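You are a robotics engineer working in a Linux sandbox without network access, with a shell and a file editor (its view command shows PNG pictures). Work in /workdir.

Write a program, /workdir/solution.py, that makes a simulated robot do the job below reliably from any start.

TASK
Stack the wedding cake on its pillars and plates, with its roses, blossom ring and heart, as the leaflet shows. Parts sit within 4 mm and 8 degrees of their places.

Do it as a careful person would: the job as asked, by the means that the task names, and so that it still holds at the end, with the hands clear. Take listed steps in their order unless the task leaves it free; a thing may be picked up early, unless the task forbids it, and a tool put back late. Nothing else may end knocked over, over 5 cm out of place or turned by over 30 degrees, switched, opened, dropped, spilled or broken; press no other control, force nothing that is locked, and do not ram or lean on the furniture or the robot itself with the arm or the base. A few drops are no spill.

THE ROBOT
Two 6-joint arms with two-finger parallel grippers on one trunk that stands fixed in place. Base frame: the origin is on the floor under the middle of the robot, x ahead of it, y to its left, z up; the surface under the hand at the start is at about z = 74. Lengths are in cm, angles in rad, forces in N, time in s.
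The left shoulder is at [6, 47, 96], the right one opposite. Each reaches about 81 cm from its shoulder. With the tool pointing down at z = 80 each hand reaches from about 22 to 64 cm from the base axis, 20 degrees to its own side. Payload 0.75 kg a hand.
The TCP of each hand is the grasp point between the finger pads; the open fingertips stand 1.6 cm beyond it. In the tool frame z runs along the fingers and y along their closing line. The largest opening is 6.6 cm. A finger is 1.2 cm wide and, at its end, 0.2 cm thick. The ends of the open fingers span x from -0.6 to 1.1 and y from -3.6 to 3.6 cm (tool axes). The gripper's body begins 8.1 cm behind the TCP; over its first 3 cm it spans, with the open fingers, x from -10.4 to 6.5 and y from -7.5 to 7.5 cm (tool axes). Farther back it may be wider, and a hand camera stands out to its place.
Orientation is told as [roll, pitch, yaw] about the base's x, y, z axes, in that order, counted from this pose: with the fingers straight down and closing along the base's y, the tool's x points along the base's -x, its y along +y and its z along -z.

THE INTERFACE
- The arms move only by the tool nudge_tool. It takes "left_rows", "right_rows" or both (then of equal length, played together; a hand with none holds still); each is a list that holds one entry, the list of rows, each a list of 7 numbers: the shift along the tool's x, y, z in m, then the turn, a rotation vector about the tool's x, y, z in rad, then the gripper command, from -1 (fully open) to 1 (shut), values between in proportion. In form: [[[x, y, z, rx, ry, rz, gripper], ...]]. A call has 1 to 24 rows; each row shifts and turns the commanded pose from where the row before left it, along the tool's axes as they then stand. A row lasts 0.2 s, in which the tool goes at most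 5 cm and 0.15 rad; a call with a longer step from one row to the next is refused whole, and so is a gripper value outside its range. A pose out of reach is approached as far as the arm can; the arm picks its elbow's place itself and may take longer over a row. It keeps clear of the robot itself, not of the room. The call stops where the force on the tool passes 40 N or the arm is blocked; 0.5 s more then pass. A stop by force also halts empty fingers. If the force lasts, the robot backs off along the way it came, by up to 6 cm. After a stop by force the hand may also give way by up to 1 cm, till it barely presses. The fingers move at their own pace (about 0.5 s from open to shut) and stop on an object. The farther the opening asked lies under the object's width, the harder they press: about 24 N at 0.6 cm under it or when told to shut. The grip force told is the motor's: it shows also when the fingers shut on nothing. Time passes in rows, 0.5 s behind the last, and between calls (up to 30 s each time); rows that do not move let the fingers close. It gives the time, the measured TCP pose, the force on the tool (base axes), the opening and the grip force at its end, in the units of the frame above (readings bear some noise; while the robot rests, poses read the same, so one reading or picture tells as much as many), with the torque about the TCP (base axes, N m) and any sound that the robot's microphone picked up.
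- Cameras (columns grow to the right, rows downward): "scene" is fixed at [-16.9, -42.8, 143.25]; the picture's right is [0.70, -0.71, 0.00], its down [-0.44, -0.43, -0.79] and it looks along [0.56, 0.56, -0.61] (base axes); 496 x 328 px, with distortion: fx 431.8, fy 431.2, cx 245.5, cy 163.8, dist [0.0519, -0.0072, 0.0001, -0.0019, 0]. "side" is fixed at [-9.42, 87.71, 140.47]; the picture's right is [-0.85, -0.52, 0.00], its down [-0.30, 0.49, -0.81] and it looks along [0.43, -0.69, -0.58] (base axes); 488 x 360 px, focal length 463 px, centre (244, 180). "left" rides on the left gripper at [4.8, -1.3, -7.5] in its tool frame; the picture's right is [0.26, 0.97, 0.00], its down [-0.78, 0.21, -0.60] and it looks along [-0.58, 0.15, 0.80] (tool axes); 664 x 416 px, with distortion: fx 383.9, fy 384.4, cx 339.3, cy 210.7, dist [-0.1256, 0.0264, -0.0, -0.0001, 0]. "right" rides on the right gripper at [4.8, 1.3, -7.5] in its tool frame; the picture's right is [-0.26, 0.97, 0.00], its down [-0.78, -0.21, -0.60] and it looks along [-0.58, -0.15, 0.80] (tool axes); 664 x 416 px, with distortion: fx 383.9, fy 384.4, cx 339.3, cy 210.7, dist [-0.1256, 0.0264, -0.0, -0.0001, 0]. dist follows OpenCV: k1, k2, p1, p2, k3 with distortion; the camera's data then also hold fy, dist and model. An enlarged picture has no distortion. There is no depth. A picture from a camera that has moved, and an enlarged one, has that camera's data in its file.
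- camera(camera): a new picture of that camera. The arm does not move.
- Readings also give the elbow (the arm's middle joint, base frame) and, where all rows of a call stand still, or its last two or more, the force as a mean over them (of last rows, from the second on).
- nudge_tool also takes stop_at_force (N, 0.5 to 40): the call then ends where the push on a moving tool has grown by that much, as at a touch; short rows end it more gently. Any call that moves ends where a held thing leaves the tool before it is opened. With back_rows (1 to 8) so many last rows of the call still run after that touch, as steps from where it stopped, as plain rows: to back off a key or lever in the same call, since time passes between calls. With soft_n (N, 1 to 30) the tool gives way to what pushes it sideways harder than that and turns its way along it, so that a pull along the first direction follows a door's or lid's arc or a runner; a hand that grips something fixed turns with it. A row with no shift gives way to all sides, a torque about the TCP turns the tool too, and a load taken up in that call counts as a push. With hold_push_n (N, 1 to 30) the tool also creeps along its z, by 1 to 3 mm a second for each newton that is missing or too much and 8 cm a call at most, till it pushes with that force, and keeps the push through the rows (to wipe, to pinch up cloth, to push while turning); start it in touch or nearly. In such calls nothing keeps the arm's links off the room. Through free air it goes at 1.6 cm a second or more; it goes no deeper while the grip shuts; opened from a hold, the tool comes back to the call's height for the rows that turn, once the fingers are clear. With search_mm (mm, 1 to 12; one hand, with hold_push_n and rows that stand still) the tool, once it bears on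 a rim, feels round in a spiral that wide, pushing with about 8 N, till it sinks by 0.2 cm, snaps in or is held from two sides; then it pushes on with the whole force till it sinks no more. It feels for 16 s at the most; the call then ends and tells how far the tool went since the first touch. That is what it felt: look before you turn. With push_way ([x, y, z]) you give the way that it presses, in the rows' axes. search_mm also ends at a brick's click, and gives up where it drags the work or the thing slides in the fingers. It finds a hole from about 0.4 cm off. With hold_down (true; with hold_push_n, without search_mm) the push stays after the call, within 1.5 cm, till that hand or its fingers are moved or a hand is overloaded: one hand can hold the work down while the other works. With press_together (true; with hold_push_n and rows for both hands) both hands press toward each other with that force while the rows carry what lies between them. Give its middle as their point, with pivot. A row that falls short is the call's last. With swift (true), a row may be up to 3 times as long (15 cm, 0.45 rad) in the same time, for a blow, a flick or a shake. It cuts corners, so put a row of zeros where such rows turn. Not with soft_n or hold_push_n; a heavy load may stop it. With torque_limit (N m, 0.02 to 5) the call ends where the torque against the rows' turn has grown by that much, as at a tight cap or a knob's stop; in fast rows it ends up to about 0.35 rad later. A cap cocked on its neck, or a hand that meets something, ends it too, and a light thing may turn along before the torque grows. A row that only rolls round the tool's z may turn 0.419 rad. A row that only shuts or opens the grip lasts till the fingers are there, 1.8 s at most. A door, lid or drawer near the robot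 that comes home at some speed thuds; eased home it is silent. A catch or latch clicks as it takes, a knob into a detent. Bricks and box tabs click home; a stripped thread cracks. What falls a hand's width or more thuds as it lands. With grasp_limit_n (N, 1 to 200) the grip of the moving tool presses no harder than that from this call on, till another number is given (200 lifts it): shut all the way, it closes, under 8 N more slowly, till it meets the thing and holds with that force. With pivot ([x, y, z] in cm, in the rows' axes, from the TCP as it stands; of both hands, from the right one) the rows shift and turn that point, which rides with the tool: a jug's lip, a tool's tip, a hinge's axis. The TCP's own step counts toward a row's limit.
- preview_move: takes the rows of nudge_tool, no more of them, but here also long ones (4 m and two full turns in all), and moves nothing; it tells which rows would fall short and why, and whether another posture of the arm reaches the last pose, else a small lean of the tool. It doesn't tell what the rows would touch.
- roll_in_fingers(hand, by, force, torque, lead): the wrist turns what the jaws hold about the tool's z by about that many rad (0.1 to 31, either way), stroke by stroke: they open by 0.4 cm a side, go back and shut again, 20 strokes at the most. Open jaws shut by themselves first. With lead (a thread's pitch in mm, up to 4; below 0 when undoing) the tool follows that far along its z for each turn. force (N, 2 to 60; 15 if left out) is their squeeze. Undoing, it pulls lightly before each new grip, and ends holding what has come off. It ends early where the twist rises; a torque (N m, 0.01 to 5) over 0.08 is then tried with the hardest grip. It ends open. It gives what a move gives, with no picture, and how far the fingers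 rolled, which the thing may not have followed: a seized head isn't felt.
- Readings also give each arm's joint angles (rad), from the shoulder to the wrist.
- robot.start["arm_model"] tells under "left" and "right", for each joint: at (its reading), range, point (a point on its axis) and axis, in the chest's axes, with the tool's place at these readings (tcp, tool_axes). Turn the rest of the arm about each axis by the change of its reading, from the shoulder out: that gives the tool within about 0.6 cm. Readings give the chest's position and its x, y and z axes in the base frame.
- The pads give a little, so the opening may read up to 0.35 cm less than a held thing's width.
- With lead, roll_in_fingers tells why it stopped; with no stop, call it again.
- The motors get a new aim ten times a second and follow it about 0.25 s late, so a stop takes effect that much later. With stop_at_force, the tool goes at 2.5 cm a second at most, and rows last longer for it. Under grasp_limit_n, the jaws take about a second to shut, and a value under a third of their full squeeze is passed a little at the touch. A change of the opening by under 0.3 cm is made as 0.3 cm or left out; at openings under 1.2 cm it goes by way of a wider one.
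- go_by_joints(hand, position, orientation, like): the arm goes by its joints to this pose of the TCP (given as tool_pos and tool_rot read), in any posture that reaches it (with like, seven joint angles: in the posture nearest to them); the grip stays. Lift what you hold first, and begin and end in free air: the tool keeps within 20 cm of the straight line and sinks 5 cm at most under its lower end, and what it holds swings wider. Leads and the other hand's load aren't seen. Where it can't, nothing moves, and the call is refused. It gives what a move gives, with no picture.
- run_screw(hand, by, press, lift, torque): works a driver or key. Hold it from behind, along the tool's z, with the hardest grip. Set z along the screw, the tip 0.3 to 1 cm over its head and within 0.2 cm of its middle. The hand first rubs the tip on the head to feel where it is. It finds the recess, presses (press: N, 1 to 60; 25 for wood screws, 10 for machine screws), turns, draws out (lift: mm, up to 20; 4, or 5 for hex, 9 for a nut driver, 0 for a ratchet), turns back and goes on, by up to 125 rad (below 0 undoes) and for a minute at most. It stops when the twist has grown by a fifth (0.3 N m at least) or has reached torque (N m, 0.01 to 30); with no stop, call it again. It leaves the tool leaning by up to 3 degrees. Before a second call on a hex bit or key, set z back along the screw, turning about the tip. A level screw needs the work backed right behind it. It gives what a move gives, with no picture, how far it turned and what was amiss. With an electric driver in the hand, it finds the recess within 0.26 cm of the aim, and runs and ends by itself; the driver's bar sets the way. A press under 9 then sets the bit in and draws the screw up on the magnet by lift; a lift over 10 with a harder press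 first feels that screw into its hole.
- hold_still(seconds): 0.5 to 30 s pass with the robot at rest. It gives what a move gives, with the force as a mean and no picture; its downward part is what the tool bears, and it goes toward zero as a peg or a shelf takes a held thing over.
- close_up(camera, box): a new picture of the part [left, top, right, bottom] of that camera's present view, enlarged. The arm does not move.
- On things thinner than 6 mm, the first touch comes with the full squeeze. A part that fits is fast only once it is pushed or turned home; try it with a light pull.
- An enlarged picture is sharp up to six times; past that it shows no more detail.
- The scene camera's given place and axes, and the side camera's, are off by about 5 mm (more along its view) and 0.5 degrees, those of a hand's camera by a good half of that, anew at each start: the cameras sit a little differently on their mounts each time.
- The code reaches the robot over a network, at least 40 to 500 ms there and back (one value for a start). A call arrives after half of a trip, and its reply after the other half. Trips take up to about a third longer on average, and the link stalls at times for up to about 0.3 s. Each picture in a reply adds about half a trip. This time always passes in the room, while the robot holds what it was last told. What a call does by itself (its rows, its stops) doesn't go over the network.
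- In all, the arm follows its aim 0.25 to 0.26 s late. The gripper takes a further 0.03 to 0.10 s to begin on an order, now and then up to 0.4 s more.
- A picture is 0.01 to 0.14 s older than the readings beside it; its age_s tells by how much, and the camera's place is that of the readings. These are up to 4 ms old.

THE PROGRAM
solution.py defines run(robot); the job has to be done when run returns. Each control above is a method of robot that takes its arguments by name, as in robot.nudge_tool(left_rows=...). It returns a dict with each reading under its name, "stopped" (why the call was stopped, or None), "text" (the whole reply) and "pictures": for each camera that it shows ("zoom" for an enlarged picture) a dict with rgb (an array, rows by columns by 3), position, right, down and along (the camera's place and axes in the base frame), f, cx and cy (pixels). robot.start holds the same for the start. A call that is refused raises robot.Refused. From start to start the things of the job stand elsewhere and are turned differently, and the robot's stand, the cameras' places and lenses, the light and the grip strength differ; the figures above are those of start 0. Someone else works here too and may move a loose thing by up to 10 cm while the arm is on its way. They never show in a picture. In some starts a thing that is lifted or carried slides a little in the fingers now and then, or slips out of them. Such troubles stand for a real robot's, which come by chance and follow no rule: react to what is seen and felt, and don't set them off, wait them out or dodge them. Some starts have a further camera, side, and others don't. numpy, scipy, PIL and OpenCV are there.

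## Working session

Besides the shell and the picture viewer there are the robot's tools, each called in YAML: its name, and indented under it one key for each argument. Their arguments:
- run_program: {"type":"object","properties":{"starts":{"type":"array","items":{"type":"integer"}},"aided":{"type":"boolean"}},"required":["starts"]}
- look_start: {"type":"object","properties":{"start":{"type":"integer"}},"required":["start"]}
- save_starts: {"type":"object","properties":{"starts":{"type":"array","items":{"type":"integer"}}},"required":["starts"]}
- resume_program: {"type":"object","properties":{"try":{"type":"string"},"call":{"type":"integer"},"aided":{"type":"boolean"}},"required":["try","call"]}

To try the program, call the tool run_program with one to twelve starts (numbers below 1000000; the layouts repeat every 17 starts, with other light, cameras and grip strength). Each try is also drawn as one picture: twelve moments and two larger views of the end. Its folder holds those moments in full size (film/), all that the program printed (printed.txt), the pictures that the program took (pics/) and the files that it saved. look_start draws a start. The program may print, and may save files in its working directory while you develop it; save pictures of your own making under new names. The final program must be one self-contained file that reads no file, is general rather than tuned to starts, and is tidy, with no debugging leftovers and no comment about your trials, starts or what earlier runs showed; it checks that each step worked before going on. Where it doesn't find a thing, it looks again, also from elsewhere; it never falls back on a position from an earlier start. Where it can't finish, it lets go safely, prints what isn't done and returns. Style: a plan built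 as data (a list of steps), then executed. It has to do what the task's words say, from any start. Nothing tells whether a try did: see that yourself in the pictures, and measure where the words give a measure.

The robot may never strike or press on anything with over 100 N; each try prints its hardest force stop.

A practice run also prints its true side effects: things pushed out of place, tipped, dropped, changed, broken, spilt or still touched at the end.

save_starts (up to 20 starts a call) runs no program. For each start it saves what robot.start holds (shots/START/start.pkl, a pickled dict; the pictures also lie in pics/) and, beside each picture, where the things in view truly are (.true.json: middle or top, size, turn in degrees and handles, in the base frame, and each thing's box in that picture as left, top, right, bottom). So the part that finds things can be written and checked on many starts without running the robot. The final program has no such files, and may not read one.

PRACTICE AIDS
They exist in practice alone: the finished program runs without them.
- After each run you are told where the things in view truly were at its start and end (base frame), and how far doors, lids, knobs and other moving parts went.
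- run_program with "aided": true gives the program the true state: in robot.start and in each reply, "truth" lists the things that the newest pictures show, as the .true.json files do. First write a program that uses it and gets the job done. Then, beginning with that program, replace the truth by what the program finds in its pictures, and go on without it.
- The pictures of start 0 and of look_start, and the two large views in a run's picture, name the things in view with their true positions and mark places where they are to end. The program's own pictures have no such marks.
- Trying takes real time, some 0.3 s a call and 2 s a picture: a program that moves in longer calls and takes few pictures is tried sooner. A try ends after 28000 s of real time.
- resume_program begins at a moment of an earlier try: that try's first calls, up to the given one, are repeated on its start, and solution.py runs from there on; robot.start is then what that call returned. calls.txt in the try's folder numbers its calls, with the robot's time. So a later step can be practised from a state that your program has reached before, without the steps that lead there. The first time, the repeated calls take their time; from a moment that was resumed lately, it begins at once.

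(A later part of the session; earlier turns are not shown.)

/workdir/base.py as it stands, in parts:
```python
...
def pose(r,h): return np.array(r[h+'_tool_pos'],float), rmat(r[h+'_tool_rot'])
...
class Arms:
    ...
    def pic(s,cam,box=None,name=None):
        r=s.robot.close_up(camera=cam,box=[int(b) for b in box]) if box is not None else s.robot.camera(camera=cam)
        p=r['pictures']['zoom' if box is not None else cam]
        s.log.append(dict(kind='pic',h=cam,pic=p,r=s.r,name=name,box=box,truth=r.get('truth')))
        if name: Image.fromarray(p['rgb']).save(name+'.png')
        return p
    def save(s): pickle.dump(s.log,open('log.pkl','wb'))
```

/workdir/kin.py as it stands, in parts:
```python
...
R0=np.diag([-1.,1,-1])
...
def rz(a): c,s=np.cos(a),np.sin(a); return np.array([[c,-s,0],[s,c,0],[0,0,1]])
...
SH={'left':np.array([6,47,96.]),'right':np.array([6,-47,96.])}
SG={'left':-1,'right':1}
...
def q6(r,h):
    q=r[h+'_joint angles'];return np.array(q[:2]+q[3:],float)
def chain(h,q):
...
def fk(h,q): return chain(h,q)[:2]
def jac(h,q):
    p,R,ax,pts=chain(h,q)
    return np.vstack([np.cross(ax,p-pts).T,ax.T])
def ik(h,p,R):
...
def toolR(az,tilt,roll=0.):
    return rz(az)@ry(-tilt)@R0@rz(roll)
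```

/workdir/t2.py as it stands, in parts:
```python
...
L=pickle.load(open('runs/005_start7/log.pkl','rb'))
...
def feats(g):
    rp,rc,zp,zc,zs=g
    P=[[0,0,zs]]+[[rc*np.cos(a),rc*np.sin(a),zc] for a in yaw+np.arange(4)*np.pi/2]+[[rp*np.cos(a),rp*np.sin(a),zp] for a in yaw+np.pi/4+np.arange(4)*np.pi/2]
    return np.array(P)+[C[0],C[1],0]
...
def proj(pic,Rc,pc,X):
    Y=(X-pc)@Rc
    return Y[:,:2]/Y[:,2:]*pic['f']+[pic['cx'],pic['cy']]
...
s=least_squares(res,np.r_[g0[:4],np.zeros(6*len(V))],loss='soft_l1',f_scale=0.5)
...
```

```bash
cd /workdir; cat >> t2.py <<'E'
print('------ kinematic fit')
G=[*s.x[:4],81.4];X=feats(G);free=s.x[4:].reshape(-1,6)
def grav(h,q):
    p,R,ax,pts=chain(h,q)
    ms=[(0.8,(pts[1]+pts[2])/2+0,1),(0.9,(pts[2]+pts[3])/2,2),(1.0,pts[3]+R[:,2]*8-R[:,0]*1.0,5)]
    t=np.zeros(6)
    for m,c,j in ms:
        for k in range(j+1): t[k]+=np.cross(c-pts[k],[0,0,-9.81*m/100])@ax[k]
    return t
for h in ('left','right'):
  W=[v for v in V if v['l']['h']==h]
  prev={}
  for v in W:
    v['pR']=pose(v['l']['r'],h);v['q']=ik(h,*v['pR']);v['g']=grav(h,v['q'])
    i=[k for k,l in enumerate(L) if l is v['l']][0]
    go=L[i-1];v['e']=ik(h,*go['cmd'])-v['q']
  for name,mask in dict(off=[1,0,0,0,0],offgrav=[1,1,0,0,0],offgravbase=[1,1,1,0,0],back=[1,1,0,1,0],gain=[1,1,0,0,1],all=[1,1,1,1,1]).items():
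    def cam(x,v):
        q=v['q']+x[0:6]+mask[1]*x[12:18]*v['g']+mask[3]*x[24:30]*np.tanh(v['e']/0.003)+mask[4]*x[30:36]*(v['q']-[1,.4,1.4,0,1.2,0])
        p,R=fk(h,q);p0,R0_=v['pR']
        pc=p+R@(R0_.T@(v['pc']-p0)+x[6:9]);Rc=R@Rot.from_rotvec(x[9:12]).as_matrix()@R0_.T@v['Rc']
        B=Rot.from_rotvec(mask[2]*x[21:24]).as_matrix()
        return B@Rc,B@(pc-SH[h])+SH[h]+mask[2]*x[18:21]
    sig=np.r_[[0.05]*6,[0.3]*3,[0.006]*3,[0.02]*6,[1]*3,[0.03]*3,[0.01]*6,[0.03]*6]
    def res(x):
        return np.concatenate([(proj(v['pic'],*cam(x,v),X[v['idx']])-v['uv']).ravel() for v in W]+[x/sig*0.3])
    r=least_squares(res,np.zeros(36),loss='soft_l1',f_scale=0.5,x_scale=sig);x=r.x
    print(h,name,'med',np.median(abs(r.fun[:-36])).round(2),'rms',np.sqrt(np.mean(r.fun[:-36]**2)).round(2),'off',np.degrees(x[:6]),'cam',x[6:9],np.degrees(x[9:12]))
    print('      grav',np.degrees(x[12:18]),'base',x[18:21],np.degrees(x[21:24]),'back',np.degrees(x[24:30]),'gain',100*x[30:36])
  for v in W: print(np.degrees(v['e']),v['g'], (jac(h,v['q']).T@np.r_[v['l']['r'][h+'_force'],np.array(v['l']['r'][h+'_ft_torque'])*100])/100)
E
python3 t2.py | sed -n '/------/,$p'
```

```text
------ kinematic fit
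left off med 0.43 rms 0.98 off [-0.13  0.52 -0.54 -1.02  1.54 -1.07] cam [-0.18  0.02 -0.13] [-0.2   0.24  0.01]
      grav [0. 0. 0. 0. 0. 0.] base [0. 0. 0.] [0. 0. 0.] back [0. 0. 0. 0. 0. 0.] gain [0. 0. 0. 0. 0. 0.]
left offgrav med 0.37 rms 0.88 off [-0.2   1.22 -1.   -0.94  1.75 -1.15] cam [-0.09  0.02 -0.05] [-0.18  0.03  0.03]
      grav [ 0.   -0.08  0.06  0.04  0.03 -0.16] base [0. 0. 0.] [0. 0. 0.] back [0. 0. 0. 0. 0. 0.] gain [0. 0. 0. 0. 0. 0.]
left offgravbase med 0.31 rms 0.85 off [ 0.28  0.68 -0.45 -0.91  1.62 -0.63] cam [-0.09 -0.   -0.09] [-0.13  0.18  0.  ]
      grav [-0.   -0.02  0.04  0.19  0.05 -0.25] base [ 0.56  0.12 -0.06] [-0.29 -0.15 -0.1 ] back [0. 0. 0. 0. 0. 0.] gain [0. 0. 0. 0. 0. 0.]
left back med 0.36 rms 0.87 off [-0.2   1.26 -0.89 -0.94  1.78 -1.15] cam [-0.08  0.02 -0.05] [-0.19  0.03  0.03]
      grav [-0.   -0.08  0.02  0.01  0.08 -0.09] base [-0. -0.  0.] [0. 0. 0.] back [ 0.01 -0.   -0.    0.02  0.    0.  ] gain [0. 0. 0. 0. 0. 0.]
left gain med 0.32 rms 0.85 off [-0.2   2.57 -1.54 -0.96  1.46 -1.16] cam [-0.06  0.02 -0.38] [-0.14  0.17  0.01]
      grav [ 0.   -0.21  0.2   0.15 -0.25 -0.67] base [ 0.  0. -0.] [-0.  0. -0.] back [-0. -0. -0. -0. -0. -0.] gain [-1.15  0.61 -0.69  0.53 -0.46 -0.04]
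left all med 0.27 rms 0.84 off [ 0.17  0.89 -0.38 -0.93  1.6  -0.76] cam [-0.03  0.01 -0.3 ] [-0.12  0.11  0.02]
      grav [ 0.   -0.14  0.09  0.02 -0.47 -0.45] base [ 0.54 -0.06 -0.18] [ 0.25  0.26 -0.06] back [0.01 0.01 0.01 0.01 0.01 0.02] gain [-0.32  0.71 -0.58  0.45 -0.44  0.09]
[-0.06  0.28 -0.04  0.07  0.24 -0.15] [ 0.    6.69  4.27 -0.16  0.24 -0.01] [ 0.33  0.8   1.66 -0.09  0.53 -0.04]
[ 0.23  0.71 -0.57  0.16  0.4   0.52] [ 0.    9.36  4.23 -0.03 -0.03  0.  ] [-0.5   2.28  5.37 -0.36  3.92  0.01]
[-0.13 -0.92  0.83  1.33 -0.77 -0.62] [ 0.    4.78  3.75 -0.23  0.15  0.01] [-0.52  0.73 -3.04  0.33 -1.29 -0.05]
[ 0.24  1.11 -1.19 -0.3   0.85  0.12] [ 0.    7.22  4.23 -0.19  0.19  0.01] [ 0.48  0.94  4.28 -0.13  2.37  0.04]
[ 0.1   0.51 -0.91  0.09  0.6   0.28] [0.   7.28 4.41 0.11 0.15 0.  ] [-0.43  1.8   4.37  0.08  2.16 -0.  ]
[ 0.12  0.99  0.    0.02 -0.36 -0.1 ] [ 0.    7.34  3.87  0.45 -0.06 -0.  ] [ 0.34 -2.13 -2.17 -0.49 -0.13  0.04]
[ 0.07  0.91 -0.63 -0.09  0.36 -0.14] [ 0.    7.53  4.05 -0.32  0.09  0.  ] [ 1.03  1.    4.7  -0.6   2.57 -0.06]
[ 0.04  1.1  -0.99  0.35  0.49 -0.02] [0.   6.51 4.3  0.3  0.16 0.  ] [-1.05  0.85  4.58  0.43  2.5   0.05]
[ 0.22  0.64 -0.49 -0.29 -0.1   0.51] [ 0.    5.58  3.64 -0.47 -0.16 -0.01] [ 1.62  0.14  3.5  -0.84  1.77 -0.06]
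[ 0.35  0.95 -1.   -0.33  0.8   0.36] [ 0.    9.36  4.17  0.   -0.05  0.  ] [-0.27  2.34  5.08  0.14  3.87 -0.09]
[ 0.28 -1.41  0.5  -0.26 -0.47  0.39] [0.   8.18 4.32 0.15 0.08 0.  ] [ 0.23 -0.87 -5.59  0.03 -3.82  0.01]
[ 0.21 -0.78 -0.24 -0.11 -0.03 -0.55] [ 0.    7.9   4.1   0.22  0.14 -0.  ] [ 0.33 -0.2  -4.4  -0.17 -2.81  0.09]
[-0.01  0.12 -1.23  0.14  0.83 -0.33] [ 0.    8.03  4.26  0.03  0.14 -0.  ] [ 0.55  2.65  3.61  0.17  1.19 -0.04]
[-0.09  0.96 -0.79  0.29  0.56  0.47] [ 0.    9.19  4.27 -0.03  0.02  0.  ] [ 0.47  1.3   5.08 -0.13  3.69 -0.06]
[ 0.01 -1.24  0.52  0.18 -0.48 -0.52] [ 0.    7.7   4.21 -0.07  0.18 -0.  ] [ 0.6  -0.39 -4.9   0.24 -3.08 -0.03]
[ 0.15  0.23  0.47 -0.03 -0.34 -0.  ] [ 0.    9.65  4.21  0.03 -0.05 -0.  ] [ 0.26  2.59  5.83  0.31  4.45 -0.06]
right off med 0.22 rms 0.68 off [ 0.77  0.24 -0.06 -2.68  0.26 -0.14] cam [-0.04  0.1  -0.14] [ 0.12 -0.13 -0.12]
      grav [0. 0. 0. 0. 0. 0.] base [0. 0. 0.] [0. 0. 0.] back [0. 0. 0. 0. 0. 0.] gain [0. 0. 0. 0. 0. 0.]
right offgrav med 0.24 rms 0.66 off [ 0.8   0.53 -0.26 -2.72  0.37 -0.14] cam [ 0.    0.09 -0.19] [ 0.13 -0.19 -0.09]
      grav [-0.   -0.01  0.   -0.12  0.03  0.03] base [0. 0. 0.] [0. 0. 0.] back [0. 0. 0. 0. 0. 0.] gain [0. 0. 0. 0. 0. 0.]
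right offgravbase med 0.21 rms 0.64 off [ 0.54  0.39 -0.32 -2.7   0.44 -0.12] cam [ 0.03  0.1  -0.32] [ 0.09 -0.29 -0.08]
      grav [ 0.    0.    0.05 -0.07 -0.11  0.12] base [-0.03  0.2   0.02] [-0.23 -0.27  0.19] back [0. 0. 0. 0. 0. 0.] gain [0. 0. 0. 0. 0. 0.]
right back med 0.2 rms 0.65 off [ 0.81  0.41 -0.35 -2.63  0.33 -0.24] cam [-0.01  0.1  -0.2 ] [ 0.13 -0.2  -0.04]
      grav [-0.    0.    0.03 -0.08  0.11  0.38] base [ 0.  0. -0.] [ 0.  0. -0.] back [-0.01 -0.01  0.02 -0.1   0.04 -0.12] gain [0. 0. 0. 0. 0. 0.]
right gain med 0.2 rms 0.63 off [ 0.76  1.36 -2.13 -2.69  0.65 -0.17] cam [-0.04  0.12 -0.16] [ 0.17 -0.16 -0.1 ]
      grav [ 0.   -0.12  0.41 -0.23 -0.36  0.81] base [ 0. -0. -0.] [-0.  0. -0.] back [-0.  0. -0.  0.  0.  0.] gain [ 0.31  1.77  0.74 -0.27  0.1  -0.19]
right all med 0.16 rms 0.61 off [ 0.63  1.46 -2.44 -2.57  0.6  -0.07] cam [-0.    0.09 -0.23] [ 0.07 -0.26 -0.08]
      grav [-0.   -0.1   0.44 -0.08 -0.15  0.67] base [-0.03 -0.02  0.06] [-0.23 -0.34  0.23] back [-0.01 -0.01  0.   -0.11  0.02 -0.08] gain [-0.05  1.58  0.8  -0.19  0.35 -0.18]
[-0.11  0.53 -0.72  1.13  0.32 -0.94] [ 0.    7.97  4.49 -0.05  0.29  0.01] [ 0.31  1.87  5.34 -0.18  3.04 -0.01]
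[-0.34  0.77 -0.9   0.74  0.35 -0.66] [ 0.    9.38  4.42 -0.14  0.18 -0.  ] [0.92 2.2  5.8  0.11 3.95 0.02]
[ 0.04  0.36 -0.43  0.7   0.06 -0.45] [ 0.   10.38  4.31 -0.13  0.05 -0.  ] [-0.01  3.54  6.36 -0.01  5.5   0.03]
[-0.05 -2.14  0.61  0.7  -0.33 -0.04] [0.   8.67 4.42 0.12 0.25 0.  ] [ 0.01 -0.04 -5.01 -0.12 -3.93  0.02]
[-0.4   0.7  -0.92  1.04  0.33 -0.79] [ 0.    8.95  4.44  0.01  0.25 -0.01] [ 0.35  1.81  5.73  0.13  3.7  -0.02]
[-0.04  0.22 -0.42  0.73  0.14  0.11] [ 0.    9.12  4.45  0.1   0.19 -0.  ] [-0.23 -0.27  1.05 -0.02  1.24 -0.02]
[-0.03  0.74 -0.57  0.71  0.29 -0.19] [ 0.    8.06  4.09 -0.5  -0.03  0.02] [ 1.98  0.66  4.28 -0.8   2.75 -0.02]
[ 0.14  1.02 -2.03  0.81  1.13 -0.02] [ 0.    9.25  4.36  0.29  0.17 -0.01] [-1.44  1.97  5.74  0.38  3.81  0.02]
[-0.3  -1.46  0.38  2.92 -0.01 -2.56] [ 0.    5.5   4.03 -0.01  0.55 -0.01] [ 0.54  0.81 -3.43  0.01 -1.62 -0.05]
[-0.1   1.01 -1.75  1.3   0.98 -0.13] [ 0.    8.47  4.47  0.19  0.21 -0.01] [-0.85  1.86  5.27 -0.05  3.49 -0.08]
[-0.45 -0.4  -0.58  1.06  0.24 -0.62] [ 0.    8.5   4.46 -0.    0.2  -0.  ] [0.2  2.5  4.06 0.06 2.05 0.03]
[-0.09  0.44  0.5   0.77 -0.29 -0.42] [ 0.    8.52  4.48 -0.09  0.25 -0.  ] [ 0.65 -3.46 -2.45  0.24 -0.23  0.02]
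[-0.    0.24 -0.74  0.64  0.25  0.07] [0.   9.87 4.34 0.35 0.07 0.01] [-2.16  2.26  5.85  0.2   4.62 -0.03]
[-0.39 -1.24 -0.55  0.86  0.59 -0.43] [ 0.    7.98  4.43 -0.2   0.2  -0.01] [ 0.39  3.16  2.87 -0.21  0.62 -0.01]
[-0.26 -1.68  0.51  1.12 -0.04 -0.05] [ 0.    7.81  4.28 -0.31  0.19  0.01] [-1.33  0.16 -4.94  0.26 -3.38 -0.08]
[ 0.56 -1.59  0.18  0.79  0.19 -0.59] [ 0.    6.61  3.97  0.16  0.34 -0.03] [ 0.68  0.64 -3.19 -0.22 -1.58  0.04]
```

```bash
cd /workdir; cat kin.py base.py > solution.py; cat >> solution.py <<'E'
def run(robot):
    A=Arms(robot);A.say=lambda h:None
    A.go('right',[33,-35,100],R0)
    for h,p,R in (('left',[34,8,92],toolR(-0.9,0.5)),('left',[34,28,90],toolR(-0.5,0.1))):
        A.go(h,p,R)
        q=ik(h,*A.cmd[h])
        for k in [1]*8+[-1]*16+[1]*10+[0]*2:
            q=q+k*np.radians([0.12,0.3,-0.3,0.15,0.15,0.15])
            A.go(h,*fk(h,q))
        A.r=robot.hold_still(seconds=5);A.log.append(dict(kind='go',h=h,cmd=A.cmd[h],r=A.r))
    A.save()
E
```

```text
(no output)
```

run_program:
  starts: [7]

```text
start 7: the program ran to its end; ended at 78 s after 77 calls; force stops 0; side effects: none; picture: runs/006_start7/film.png
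truly, at the start (base frame, cm): bottom cake tier middle [34.3, 5.0, 78.1], turned -90.0 degrees; pink sugar rose middle [36.1, 31.0, 76.4], turned 172.0 degrees; pink sugar rose middle [40.7, -9.2, 76.4], turned 6.0 degrees; pink sugar rose middle [30.6, 26.5, 76.4], turned -90.0 degrees; pink sugar rose middle [30.6, -16.5, 76.4], turned -90.0 degrees; red sugar rose middle [26.2, 20.0, 76.6], turned -106.0 degrees; long pillar middle [43.4, 21.4, 77.9], turned 127.0 degrees; long pillar middle [45.2, -9.5, 77.9], turned 163.0 degrees; long pillar middle [40.7, 29.5, 77.9], turned 179.0 degrees; long pillar middle [40.8, -16.5, 77.9], turned -90.0 degrees; large separator plate middle [28.2, -27.1, 76.5], turned -90.0 degrees; middle cake tier middle [41.6, 45.3, 78.0], turned -62.0 degrees; red sugar rose middle [25.0, -11.3, 76.6], turned -90.0 degrees; short pillar middle [35.8, 21.3, 77.1], turned -90.0 degrees; short pillar middle [35.8, -11.3, 77.1], turned -90.0 degrees; short pillar middle [34.4, 25.2, 77.1], turned -106.0 degrees
truly, at the end (base frame, cm): bottom cake tier middle [34.3, 5.0, 78.1], turned -90.0 degrees; pink sugar rose middle [36.1, 31.0, 76.4], turned 172.0 degrees; pink sugar rose middle [40.7, -9.2, 76.4], turned 6.0 degrees; pink sugar rose middle [30.6, 26.5, 76.4], turned -90.0 degrees; pink sugar rose middle [30.6, -16.5, 76.4], turned -90.0 degrees; red sugar rose middle [26.2, 20.0, 76.6], turned -106.0 degrees; long pillar middle [43.4, 21.4, 77.9], turned 127.0 degrees; long pillar middle [45.2, -9.5, 77.9], turned 163.0 degrees; long pillar middle [40.7, 29.5, 77.9], turned 179.0 degrees; long pillar middle [40.8, -16.5, 77.9], turned -90.0 degrees; large separator plate middle [28.2, -27.1, 76.5], turned -90.0 degrees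; middle cake tier middle [41.6, 45.3, 78.0], turned -62.0 degrees; red sugar rose middle [25.0, -11.3, 76.6], turned -90.0 degrees; short pillar middle [35.8, 21.3, 77.1], turned -90.0 degrees; short pillar middle [35.8, -11.3, 77.1], turned -90.0 degrees; short pillar middle [34.4, 25.2, 77.1], turned -106.0 degrees
```

```bash
cd /workdir; cat > t3.py <<'E'
import pickle,glob
from kin import *
from base import *
np.set_printoptions(precision=2,suppress=True,linewidth=200,floatmode='fixed')
L=pickle.load(open(sorted(glob.glob('runs/*/log.pkl'))[-1],'rb'))
last=None
for l in L[2:]:
    h=l['h'];qc=ik(h,*l['cmd']);q=ik(h,*pose(l['r'],h))
    if last is None: last=(qc,q)
    print(np.degrees(qc-last[0])[1:2],'dq',np.degrees(q-last[1]),'e',np.degrees(qc-q),l['r'][h+'_force'])
    last=(qc,q)
E
python3 t3.py
```

```text
[0.00] dq [0.00 0.00 0.00 0.00 0.00 0.00] e [-0.10 -0.97  0.52  0.36 -0.84 -0.35] [8.4, -14.4, -2.0]
[0.30] dq [ 0.02  0.01  0.20  0.57 -0.47 -0.25] e [ 0.00 -0.68  0.02 -0.05 -0.22  0.05] [5.5, -9.4, -1.1]
[0.30] dq [-0.01 -0.00 -0.02  0.28  0.01 -0.20] e [ 0.14 -0.37 -0.26 -0.18 -0.07  0.39] [-1.2, 3.0, -5.5]
[0.30] dq [ 0.04 -0.02 -0.00  0.06 -0.04 -0.01] e [ 0.21 -0.06 -0.56 -0.09  0.12  0.55] [-0.4, 2.5, -3.3]
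[0.30] dq [ 0.09  0.01 -0.55  0.51  0.52  0.05] e [ 0.24  0.23 -0.30 -0.45 -0.25  0.66] [-5.2, 9.1, -4.2]
[0.30] dq [ 0.19 -0.02 -0.08 -0.19 -0.12  0.32] e [ 0.18  0.55 -0.52 -0.11  0.02  0.49] [-6.0, 10.6, -1.1]
[0.30] dq [ 0.14  0.13 -0.41  0.37  0.13  0.16] e [ 0.16  0.72 -0.41 -0.32  0.04  0.48] [-8.0, 11.3, -1.4]
[0.30] dq [ 0.07  0.16 -0.13  0.05  0.08 -0.08] e [ 0.21  0.86 -0.59 -0.23  0.11  0.70] [-7.1, 12.2, -1.4]
[0.30] dq [ 0.37  0.40 -0.43 -0.53  0.33  1.28] e [-0.04  0.77 -0.46  0.45 -0.07 -0.43] [-6.4, 11.4, -0.1]
[-0.30] dq [ 0.00  0.08 -0.10  0.02  0.13 -0.02] e [-0.17  0.38 -0.06  0.28 -0.35 -0.56] [-4.3, 5.9, 0.9]
[-0.30] dq [-0.08  0.00 -0.05  0.21 -0.12 -0.66] e [-0.20  0.08  0.30 -0.08 -0.38 -0.05] [3.1, -4.0, 3.1]
[-0.30] dq [-0.17 -0.06  0.45 -0.32 -0.42 -0.08] e [-0.15 -0.16  0.14  0.08 -0.11 -0.12] [6.3, -8.5, 2.1]
[-0.30] dq [-0.04  0.01  0.19  0.06  0.03 -0.17] e [-0.24 -0.47  0.25 -0.12 -0.28 -0.10] [5.7, -9.8, 1.0]
[-0.30] dq [-0.17 -0.01  0.42 -0.65 -0.26  0.26] e [-0.19 -0.76  0.13  0.38 -0.17 -0.50] [8.0, -11.9, 0.3]
[-0.30] dq [-0.05 -0.03  0.11  0.03 -0.08 -0.17] e [-0.25 -1.03  0.32  0.20 -0.24 -0.48] [7.6, -12.0, -1.5]
[-0.30] dq [-0.15 -0.19  0.09 -0.07  0.11 -0.08] e [-0.22 -1.14  0.53  0.12 -0.50 -0.55] [8.1, -12.8, -3.3]
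[-0.30] dq [-0.10 -0.32  0.49  0.01 -0.29 -0.60] e [-0.24 -1.12  0.33 -0.04 -0.36 -0.10] [9.0, -13.6, -1.1]
[-0.30] dq [-0.15 -0.26  0.22 -0.11 -0.08 -0.14] e [-0.21 -1.16  0.41 -0.07 -0.43 -0.11] [8.1, -13.7, -3.2]
[-0.30] dq [-0.14 -0.27  0.24 -0.50 -0.07 -0.06] e [-0.19 -1.19  0.46  0.28 -0.52 -0.21] [9.3, -13.2, -1.1]
[-0.30] dq [-0.16 -0.29  0.27  0.13 -0.05 -0.25] e [-0.15 -1.20  0.49 -0.00 -0.62 -0.11] [8.0, -13.1, -1.7]
[-0.30] dq [-0.02 -0.35  0.64 -0.59 -0.78  0.35] e [-0.25 -1.15  0.15  0.44  0.01 -0.60] [8.0, -14.1, -2.2]
[-0.30] dq [-0.19 -0.34  0.32  0.31 -0.12 -0.58] e [-0.18 -1.11  0.13 -0.01 -0.02 -0.17] [7.7, -13.4, -2.1]
[-0.30] dq [-0.04 -0.28  0.14 -0.57  0.10  0.29] e [-0.26 -1.14  0.29  0.40 -0.27 -0.62] [8.5, -12.3, -0.4]
[-0.30] dq [-0.21 -0.18  0.08  0.29 -0.03 -0.42] e [-0.17 -1.26  0.51 -0.03 -0.39 -0.34] [7.8, -12.4, -1.8]
[-0.30] dq [-0.09 -0.33  0.46 -0.19 -0.25 -0.31] e [-0.20 -1.23  0.35  0.01 -0.29 -0.18] [8.5, -12.1, -1.2]
[0.30] dq [-0.04 -0.02  0.03  0.11 -0.19 -0.23] e [-0.05 -0.91  0.02  0.04  0.05  0.19] [6.2, -8.7, -0.6]
[0.30] dq [ 0.01 -0.01 -0.01 -0.06  0.02  0.12] e [ 0.06 -0.60 -0.27  0.26  0.18  0.23] [1.4, -0.5, -4.8]
[0.30] dq [ 0.04 -0.07  0.00  0.34 -0.16  0.30] e [ 0.14 -0.23 -0.57  0.07  0.49  0.07] [-4.1, 5.8, -5.2]
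[0.30] dq [ 0.23  0.00 -0.47 -0.05  0.47  0.33] e [ 0.03  0.07 -0.40  0.27  0.16 -0.11] [-4.5, 8.4, -4.0]
[0.30] dq [ 0.06  0.06 -0.09  0.55  0.01 -0.17] e [ 0.09  0.31 -0.62 -0.13  0.31  0.21] [-5.5, 7.1, -3.0]
[0.30] dq [ 0.05  0.02 -0.64  0.00  0.57  0.02] e [ 0.15  0.59 -0.27  0.01 -0.11  0.34] [-7.1, 11.1, -1.0]
[0.30] dq [ 0.18  0.10 -0.07 -0.07 -0.09  0.32] e [ 0.09  0.79 -0.51  0.23  0.13  0.17] [-6.9, 11.8, -1.5]
[0.30] dq [-0.00  0.17 -0.11  0.82  0.02 -0.55] e [ 0.21  0.92 -0.70 -0.44  0.26  0.87] [-8.9, 10.0, -0.3]
[0.30] dq [ 0.20  0.49 -0.72 -0.65  0.67  1.27] e [ 0.13  0.73 -0.27  0.36 -0.26 -0.26] [-7.4, 12.1, -0.9]
[0.30] dq [ 0.07  0.19  0.03  0.65 -0.09 -0.23] e [ 0.19  0.84 -0.60 -0.14 -0.03  0.12] [-6.7, 8.9, 0.6]
[0.00] dq [ 0.02 -0.00  0.00 -0.03 -0.06  0.04] e [ 0.17  0.84 -0.60 -0.11  0.03  0.08] [-6.0, 8.4, 1.2]
[0.00] dq [ 0.00  0.03 -0.06 -0.00  0.03  0.00] e [ 0.16  0.81 -0.54 -0.11 -0.00  0.08] [-5.3, 8.5, 1.2]
[0.00] dq [ 0.03  0.08 -0.17 -0.04 -0.03  0.06] e [ 0.13  0.73 -0.38 -0.06  0.03  0.02] [-3.1, 4.7, 2.3]
[-11.86] dq [-20.42 -10.04  13.96   2.49  19.22   0.20] e [-0.20 -1.09  0.85 -0.52  0.05  0.18] [10.6, -8.4, -3.2]
[0.30] dq [-0.11  0.04  0.01  0.02  0.07 -0.01] e [ 0.04 -0.83  0.54 -0.38  0.13  0.33] [7.5, -5.5, -2.6]
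[0.30] dq [-0.06 -0.05  0.00  0.34  0.31 -0.32] e [ 0.21 -0.47  0.24 -0.57 -0.03  0.80] [0.5, -1.2, -4.6]
[0.30] dq [ 0.02 -0.01 -0.00 -0.00  0.02  0.03] e [ 0.31 -0.16 -0.06 -0.42  0.11  0.93] [-0.7, 0.1, -3.7]
[0.30] dq [ 0.06  0.01 -0.18  0.18  0.32  0.41] e [ 0.37  0.14 -0.18 -0.45 -0.07  0.67] [-6.5, 5.3, -4.3]
[0.30] dq [ 0.10  0.03 -0.21  0.12  0.11  0.03] e [ 0.38  0.41 -0.27 -0.42 -0.03  0.79] [-8.0, 7.3, -3.5]
[0.30] dq [ 0.24 -0.05 -0.05 -0.04 -0.02  0.26] e [ 0.27  0.75 -0.52 -0.23  0.14  0.68] [-6.1, 5.4, -1.4]
[0.30] dq [ 0.19  0.00 -0.17  0.13  0.03  0.45] e [ 0.19  1.05 -0.65 -0.21  0.26  0.38] [-8.4, 7.6, -1.2]
[0.30] dq [ 0.16  0.57 -0.42  0.05  0.25  0.08] e [ 0.15  0.78 -0.53 -0.12  0.16  0.44] [-9.3, 7.6, -1.4]
[-0.30] dq [ 0.00  0.01 -0.04 -0.00  0.03  0.00] e [ 0.03  0.47 -0.19 -0.26 -0.01  0.29] [-4.3, 1.8, 0.0]
[-0.30] dq [-0.12 -0.02  0.02  0.01 -0.00 -0.12] e [ 0.02  0.18  0.09 -0.43 -0.16  0.26] [1.6, -2.0, -0.3]
[-0.30] dq [-0.06  0.07 -0.05  0.02  0.10 -0.07] e [-0.04 -0.18  0.44 -0.60 -0.41  0.19] [5.0, -5.7, 1.7]
[-0.30] dq [-0.17 -0.01  0.15 -0.04 -0.07 -0.14] e [ 0.01 -0.47  0.59 -0.71 -0.49  0.17] [8.4, -7.4, -0.2]
[-0.30] dq [-0.13 -0.02  0.44 -0.20 -0.28 -0.52] e [ 0.02 -0.75  0.45 -0.66 -0.36  0.54] [10.0, -8.0, -0.7]
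[-0.30] dq [-0.26 -0.09  0.18  0.04  0.03 -0.28] e [ 0.15 -0.96  0.57 -0.85 -0.53  0.67] [11.0, -8.1, -1.5]
[-0.30] dq [ 0.12 -0.37  0.53 -0.21 -0.54  0.30] e [-0.08 -0.89  0.35 -0.78 -0.14  0.23] [10.7, -8.0, -0.3]
[-0.30] dq [-0.34 -0.28  0.27  0.03  0.01 -0.30] e [ 0.13 -0.91  0.37 -0.96 -0.31  0.37] [10.6, -8.0, -1.3]
[-0.30] dq [-0.12 -0.41  0.58 -0.51 -0.64 -0.21] e [ 0.14 -0.80  0.10 -0.60  0.18  0.43] [11.0, -8.0, -2.3]
[-0.30] dq [-0.06 -0.31  0.13 -0.01  0.01 -0.05] e [ 0.07 -0.79  0.27 -0.73  0.03  0.33] [10.7, -8.4, -2.1]
[-0.30] dq [-0.15 -0.30  0.12 -0.00  0.01 -0.15] e [ 0.10 -0.79  0.44 -0.88 -0.13  0.33] [10.4, -7.9, -2.6]
[-0.30] dq [-0.12 -0.46  0.50 -0.30 -0.02 -0.33] e [ 0.10 -0.63  0.24 -0.73 -0.26  0.51] [10.9, -8.8, -1.0]
[-0.30] dq [-0.13 -0.14  0.09  0.03  0.05 -0.27] e [ 0.12 -0.79  0.46 -0.92 -0.46  0.63] [11.1, -9.1, -1.9]
[-0.30] dq [-0.17 -0.26  0.18 -0.19 -0.02 -0.17] e [ 0.17 -0.83  0.58 -0.87 -0.60  0.65] [10.8, -7.7, -1.5]
[-0.30] dq [-0.05 -0.42  0.55 -0.18 -0.52  0.07] e [ 0.09 -0.70  0.33 -0.84 -0.23  0.42] [10.5, -8.3, -1.2]
[-0.30] dq [-0.25 -0.24  0.22  0.02 -0.09 -0.26] e [ 0.22 -0.76  0.41 -1.01 -0.28  0.54] [10.1, -8.8, -1.6]
[0.30] dq [-0.01 -0.02  0.03  0.00 -0.01 -0.01] e [ 0.35 -0.44  0.08 -0.86 -0.13  0.70] [8.8, -4.0, -1.5]
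[0.30] dq [ 0.04 -0.02  0.02 -0.01 -0.00  0.04] e [ 0.43 -0.12 -0.24 -0.71  0.02  0.81] [5.3, -2.3, -1.9]
[0.30] dq [ 0.21  0.07 -0.09 -0.02  0.02  0.17] e [ 0.34  0.11 -0.45 -0.54  0.16  0.79] [-3.4, 4.0, -6.0]
[0.30] dq [ 0.22  0.05 -0.11 -0.03  0.06  0.23] e [ 0.25  0.36 -0.65 -0.36  0.25  0.71] [-3.6, 2.6, -2.8]
[0.30] dq [-0.04 -0.04 -0.56  0.27  0.29  0.30] e [ 0.41  0.70 -0.39 -0.48  0.10  0.56] [-8.7, 7.4, -2.5]
[0.30] dq [ 0.28  0.10 -0.14 -0.04  0.05  0.30] e [ 0.25  0.91 -0.55 -0.29  0.21  0.41] [-9.6, 7.3, -1.6]
[0.30] dq [ 0.09  0.28 -0.24  0.14  0.00 -0.00] e [ 0.29  0.92 -0.61 -0.28  0.35  0.56] [-10.5, 7.2, -2.5]
[0.30] dq [ 0.12  0.32 -0.28  0.03  0.19 -0.01] e [ 0.28  0.90 -0.63 -0.16  0.32  0.72] [-9.2, 7.2, -1.4]
[0.30] dq [ 0.24  0.36 -0.48 -0.07  0.24  0.68] e [ 0.16  0.84 -0.45  0.07  0.23  0.19] [-9.7, 6.8, -2.1]
[0.30] dq [ 0.05  0.36 -0.43  0.61  0.42 -0.21] e [ 0.24  0.79 -0.32 -0.39 -0.05  0.55] [-11.3, 6.7, -2.6]
[0.00] dq [ 0.01  0.04 -0.07 -0.00  0.03  0.01] e [ 0.23  0.75 -0.25 -0.39 -0.08  0.54] [-10.5, 6.3, -2.0]
[0.00] dq [-0.07 -0.04  0.04  0.14 -0.12 -0.15] e [ 0.30  0.79 -0.29 -0.53  0.05  0.70] [-7.5, 6.1, -1.4]
[0.00] dq [-0.01  0.08 -0.22  0.00  0.13 -0.01] e [ 0.31  0.71 -0.08 -0.53 -0.09  0.71] [-6.5, 3.4, -0.4]
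```

```bash
cd /workdir; cat > t3.py <<'E'
import pickle,glob
from kin import *
from base import *
np.set_printoptions(precision=2,suppress=True,linewidth=200,floatmode='fixed')
L=pickle.load(open(sorted(glob.glob('runs/*/log.pkl'))[-1],'rb'))
last=None
for l in L[2:41]:
    h=l['h'];pc,Rc=l['cmd'];p,R=pose(l['r'],h)
    if last is None: last=(pc,p,R,q6(l['r'],h))
    A=rz(-0.95).T
    print(A@(pc-last[0])*10,'dp',A@(p-last[1])*10,'e',A@(pc-p)*10,'dr',A@np.degrees(Rot.from_matrix(R@last[2].T).as_rotvec()),np.degrees(q6(l['r'],h)-last[3]))
    last=(pc,p,R,q6(l['r'],h))
E
python3 t3.py
```

```text
[0.00 0.00 0.00] dp [0.00 0.00 0.00] e [ 0.36 -0.01  6.20] dr [0.00 0.00 0.00] [0.00 0.00 0.00 0.00 0.00 0.00]
[ 1.00 -1.28 -0.90] dp [ 0.29 -1.31 -0.60] e [1.07 0.03 5.90] dr [-0.39 -0.25  0.02] [ 0.00 -0.11  0.06  0.69 -0.52 -0.40]
[ 0.99 -1.28 -0.91] dp [ 0.07 -0.42  0.10] e [ 1.99 -0.84  4.89] dr [-0.15 -0.01 -0.02] [0.00 0.00 0.00 0.11 0.00 0.00]
[ 0.98 -1.29 -0.92] dp [ 0.15 -0.48  0.20] e [ 2.82 -1.65  3.77] dr [-0.05 -0.06 -0.03] [0.06 0.00 0.00 0.00 0.00 0.06]
[ 0.98 -1.30 -0.92] dp [ 1.50 -1.69  2.50] e [ 2.30 -1.26  0.35] dr [-0.46 -0.03  0.22] [ 0.11  0.00 -0.46  0.57  0.40 -0.17]
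[ 0.97 -1.30 -0.93] dp [ 0.85 -1.22  0.90] e [ 2.42 -1.34 -1.48] dr [ 0.01 -0.23  0.00] [ 0.11  0.00 -0.11 -0.17  0.00  0.52]
[ 0.96 -1.31 -0.93] dp [ 1.74 -1.86  1.20] e [ 1.64 -0.78 -3.61] dr [-0.40 -0.14  0.19] [ 0.11  0.11 -0.40  0.57  0.11 -0.23]
[ 0.96 -1.31 -0.94] dp [ 0.34 -0.73 -0.70] e [ 2.26 -1.37 -3.85] dr [-0.01  0.11 -0.11] [ 0.06  0.23 -0.11  0.00  0.00  0.11]
[ 0.95 -1.32 -0.95] dp [ 1.07 -2.12 -1.20] e [ 2.14 -0.57 -3.60] dr [-0.12  0.28  0.52] [ 0.40  0.40 -0.52 -0.69  0.52  1.49]
[-0.95  1.32  0.95] dp [ 0.08 -0.06 -0.30] e [ 1.11  0.81 -2.35] dr [-0.01  0.11  0.00] [0.00 0.06 0.00 0.00 0.00 0.00]
[-0.96  1.31  0.94] dp [0.67 0.26 0.50] e [-0.52  1.87 -1.91] dr [ 0.11 -0.16 -0.41] [-0.06  0.00  0.00  0.52 -0.23 -1.09]
[-0.96  1.31  0.93] dp [-1.13  2.03 -1.60] e [-0.35  1.14  0.62] dr [ 0.31 -0.04 -0.07] [-0.11  0.00  0.34 -0.52 -0.17  0.17]
[-0.97  1.30  0.93] dp [-1.19  0.23 -1.30] e [-0.14  2.21  2.85] dr [ 0.04  0.23 -0.09] [ 0.00  0.00  0.17 -0.11 -0.11 -0.06]
[-0.98  1.30  0.92] dp [-1.52  2.69 -2.10] e [0.41 0.82 5.87] dr [0.45 0.14 0.07] [-0.23 -0.06  0.40 -0.40 -0.23  0.06]
[-0.98  1.29  0.92] dp [-0.35  0.37 -0.30] e [-0.23  1.73  7.09] dr [ 0.05  0.00 -0.09] [ 0.00  0.00  0.11 -0.17  0.00  0.00]
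[-0.99  1.28  0.91] dp [-0.67  1.47  0.90] e [-0.55  1.55  7.10] dr [0.10 0.01 0.05] [-0.17 -0.23  0.11  0.00  0.00 -0.17]
[-1.00  1.28  0.90] dp [-1.64  0.80  0.10] e [0.09 2.02 7.90] dr [ 0.26 -0.10 -0.44] [-0.23 -0.29  0.46  0.00 -0.29 -0.63]
[-1.01  1.27  0.90] dp [-0.81  1.44  0.90] e [-0.10  1.85  7.90] dr [ 0.16 -0.11 -0.04] [-0.06 -0.23  0.23  0.00  0.00 -0.29]
[-1.01  1.26  0.89] dp [-0.93  2.14  0.90] e [-0.18  0.97  7.89] dr [ 0.46 -0.10 -0.16] [-0.11 -0.29  0.29 -0.52 -0.11  0.00]
[-1.02  1.26  0.89] dp [-1.19  1.09  0.80] e [-0.01  1.14  7.98] dr [ 0.00 -0.06  0.00] [-0.11 -0.29  0.23  0.00  0.00  0.00]
[-1.03  1.25  0.88] dp [-0.91  1.14  0.30] e [-0.13  1.24  8.56] dr [ 0.32 -0.50 -0.01] [-0.11 -0.40  0.69 -0.52 -0.86  0.11]
[-1.03  1.24  0.87] dp [-1.24  1.01  1.00] e [0.08 1.48 8.43] dr [ 0.00 -0.11 -0.17] [-0.17 -0.29  0.29  0.34  0.00 -0.52]
[-1.04  1.24  0.87] dp [-0.87  1.36  1.30] e [-0.09  1.35  8.00] dr [ 0.35 -0.05  0.02] [-0.11 -0.34  0.17 -0.40  0.00  0.11]
[-1.05  1.23  0.86] dp [-0.27  1.17  1.00] e [-0.87  1.41  7.86] dr [-0.05 -0.12 -0.03] [-0.11 -0.17  0.00 -0.11 -0.11  0.00]
[-1.05  1.22  0.86] dp [-1.60  1.02  0.30] e [-0.32  1.60  8.42] dr [ 0.30 -0.11 -0.29] [-0.17 -0.29  0.63  0.11 -0.17 -0.69]
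[ 1.05 -1.22 -0.86] dp [0.42 0.07 0.30] e [0.32 0.31 7.26] dr [ 0.00 -0.17 -0.11] [ 0.00  0.00  0.00  0.00 -0.34  0.00]
[ 1.05 -1.23 -0.86] dp [0.00 0.00 0.10] e [ 1.36 -0.92  6.30] dr [ 0.00 -0.00  0.06] [0.00 0.00 0.00 0.00 0.00 0.00]
[ 1.04 -1.24 -0.87] dp [ 0.52 -0.99  0.80] e [ 1.88 -1.16  4.63] dr [-0.44 -0.24  0.38] [ 0.11 -0.11 -0.11  0.17  0.00  0.52]
[ 1.03 -1.24 -0.87] dp [ 1.22 -1.73  2.10] e [ 1.69 -0.67  1.66] dr [-0.10 -0.00  0.06] [ 0.17  0.00 -0.52  0.00  0.52  0.29]
[ 1.03 -1.25 -0.88] dp [ 0.39 -1.51  0.00] e [ 2.32 -0.41  0.78] dr [-0.40 -0.01  0.06] [ 0.11  0.00  0.00  0.63  0.00 -0.29]
[ 1.02 -1.26 -0.89] dp [ 1.85 -0.34  2.90] e [ 1.49 -1.33 -3.01] dr [ 0.00 -0.06  0.00] [ 0.00  0.11 -0.57  0.06  0.52  0.00]
[ 1.01 -1.26 -0.89] dp [ 0.59 -1.41 -0.30] e [ 1.91 -1.19 -3.60] dr [-0.10 -0.06  0.06] [ 0.17  0.06 -0.23 -0.17  0.00  0.29]
[ 1.01 -1.27 -0.90] dp [ 0.39 -1.51 -0.80] e [ 2.52 -0.94 -3.70] dr [-0.45  0.10 -0.08] [ 0.00  0.11  0.00  0.80  0.00 -0.40]
[ 1.00 -1.28 -0.90] dp [ 1.71 -0.36 -0.60] e [ 1.81 -1.86 -4.00] dr [-0.02  0.40  0.63] [ 0.23  0.52 -0.69 -0.52  0.57  1.09]
[ 0.99 -1.28 -0.91] dp [-0.06 -1.80 -1.70] e [ 2.86 -1.34 -3.21] dr [-0.46  0.15  0.04] [ 0.11  0.29 -0.06  0.52  0.00 -0.11]
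[0.00 0.00 0.00] dp [ 0.16 -0.12  0.10] e [ 2.70 -1.22 -3.31] dr [ 0.00 -0.06 -0.00] [0.00 0.00 0.00 0.00 0.00 0.00]
[0.00 0.00 0.00] dp [ 0.22 -0.03  0.10] e [ 2.48 -1.19 -3.41] dr [0.00 0.00 0.00] [ 0.00  0.00 -0.11  0.00  0.00  0.00]
[0.00 0.00 0.00] dp [ 0.96 -0.20  0.40] e [ 1.51 -0.99 -3.81] dr [ 0.01 -0.11  0.00] [ 0.00  0.11 -0.11  0.00 -0.11  0.00]
[-164.67  118.89  -18.19] dp [-158.20  116.94  -24.40] e [-4.96  0.97  2.40] dr [-5.77 22.63 22.01] [-20.40 -10.08  13.92   2.52  19.31   0.29]
```

```bash
cd /workdir; cat > exp7.py <<'E'
OFF={'left':np.radians([-0.13,0.52,-0.54,-1.02,1.54,-1.07]),'right':np.radians([0.77,0.24,-0.06,-2.68,0.26,-0.14])}
CAMP={'left':np.array([4.8,-1.3,-7.4]),'right':np.array([4.8,1.3,-7.3])}
def true(r,h): return fk(h,ik(h,*pose(r,h))+OFF[h])
def read(h,p,R): return fk(h,ik(h,np.array(p,float),R)-OFF[h])
def gw(w): return 1-2*w/6.6
class TA(Arms):
    def say(s,h): pass
    def to(s,h,p,R,n=0,**kw):
        pr,Rr=read(h,p,R)
        s.go(h,pr,Rr,**kw)
        for i in range(n):
            m,Rm=pose(s.r,h)
            if np.linalg.norm(m-pr)<0.08 or s.r['stopped']: break
            s.go(h,s.cmd[h][0]+pr-m,Rr,**kw)
        t,Rt=true(s.r,h)
        print(h[0],np.round(p,1),'err',(t-p).round(2),s.r[h+'_force'],s.r[h+'_gripper_width'],s.r[h+'_gripper_force'],s.r['stopped'] or '')
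    def grip(s,h,g,**kw):
        s.g[h]=g
        s.r=s.robot.nudge_tool(**{h+'_rows':[[[0,0,0,0,0,0,g]]]},**kw)
        print('  grip',g,s.r[h+'_gripper_width'],s.r[h+'_gripper_force'],s.r[h+'_force'],s.r['stopped'] or '')
    def zoom(s,h,X,half,name):
        c=s.pic(h,[0,0,664,416]);p,R=pose(s.r,h);pt,Rt=true(s.r,h)
        Y=R@(Rt.T@(np.array(X,float)-pt))+p-c['position']
        d=Y@c['along'];u=339+384*(Y@c['right'])/d;v=211+384*(Y@c['down'])/d;k=half*384/d
        return s.pic(h,[max(0,u-k*1.6),max(0,v-k),min(664,u+k*1.6),min(416,v+k)],name)
E
cat kin.py base.py exp7.py > solution.py; cat >> solution.py <<'E'
def run(robot):
  A=TA(robot)
  try:
    Y=np.pi/2
    A.to('right',[27,-22,100],toolR(0,-0.15));A.pic('right',[0,0,664,416],'rtray')
    A.to('left',[27,32,100],toolR(0,-0.15));A.pic('left',[0,0,664,416],'ltray')
    def show(h,name,x,y,z,az,tilt,w,half,drop,stilt,lim=15):
        o='left' if h=='right' else 'right';s=SG[h]
        R=toolR(az,tilt)
        A.to(o,[33,s*22,100],toolR(-s*Y,0.6))
        A.to(h,[x,y,z+12],R,g=gw(w));A.to(h,[x,y,z+4],R,n=1)
        A.pic(h,[0,0,664,416],name+'_pre')
        A.to(h,[x,y,z],R,n=3)
        A.pic(h,[0,0,664,416],name+'_at')
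        A.grip(h,1,grasp_limit_n=lim)
        A.to(h,[x,y,z+8],R);A.pic(h,[0,0,664,416],name+'_own')
        A.to(h,[33,-s*15,98],toolR(s*Y,tilt))
        A.to(h,[33,-s*4,100],toolR(s*Y,tilt),n=1)
        A.to(o,[33,s*9,99.5],toolR(-s*Y,1.15),n=1)
        A.zoom(o,[33,-s*4,100-drop],half,name+'_side')
        A.to(h,[33,-s*4,102],toolR(s*Y,stilt),n=1)
        A.to(o,[33,s*9,97],toolR(-s*Y,1.25),n=1)
        A.zoom(o,[33,-s*4,102-drop],half,name+'_under')
        A.to(o,[33,s*22,100],toolR(-s*Y,0.6))
        A.to(h,[33,-s*15,98],toolR(s*Y,tilt))
        A.to(h,[x,y,z+8],R);A.to(h,[x,y,z+1.5],R,n=2);A.to(h,[x,y,z+0.1],R,n=2)
        A.grip(h,gw(w));A.to(h,[x,y,z+12],R)
    show('right','lplate',28.2,-27.1,78.3,0,0.2,4,6,2,1.0)
    show('right','pillar',40.8,-16.5,80.3,0.6,0.3,3.5,4,2.5,1.0)
    show('right','pink',30.6,-16.5,77.8,0,0.3,4.5,2.5,1.5,0.9)
    show('left','red',26.2,20.0,78.2,-0.5,0.2,5.5,2.5,1.5,0.9)
    show('left','mid',41.6,45.6,81.3,0,0.1,4,5,4,0.6,lim=25)
  finally:
    A.save()
E
```

```text
(no output)
```

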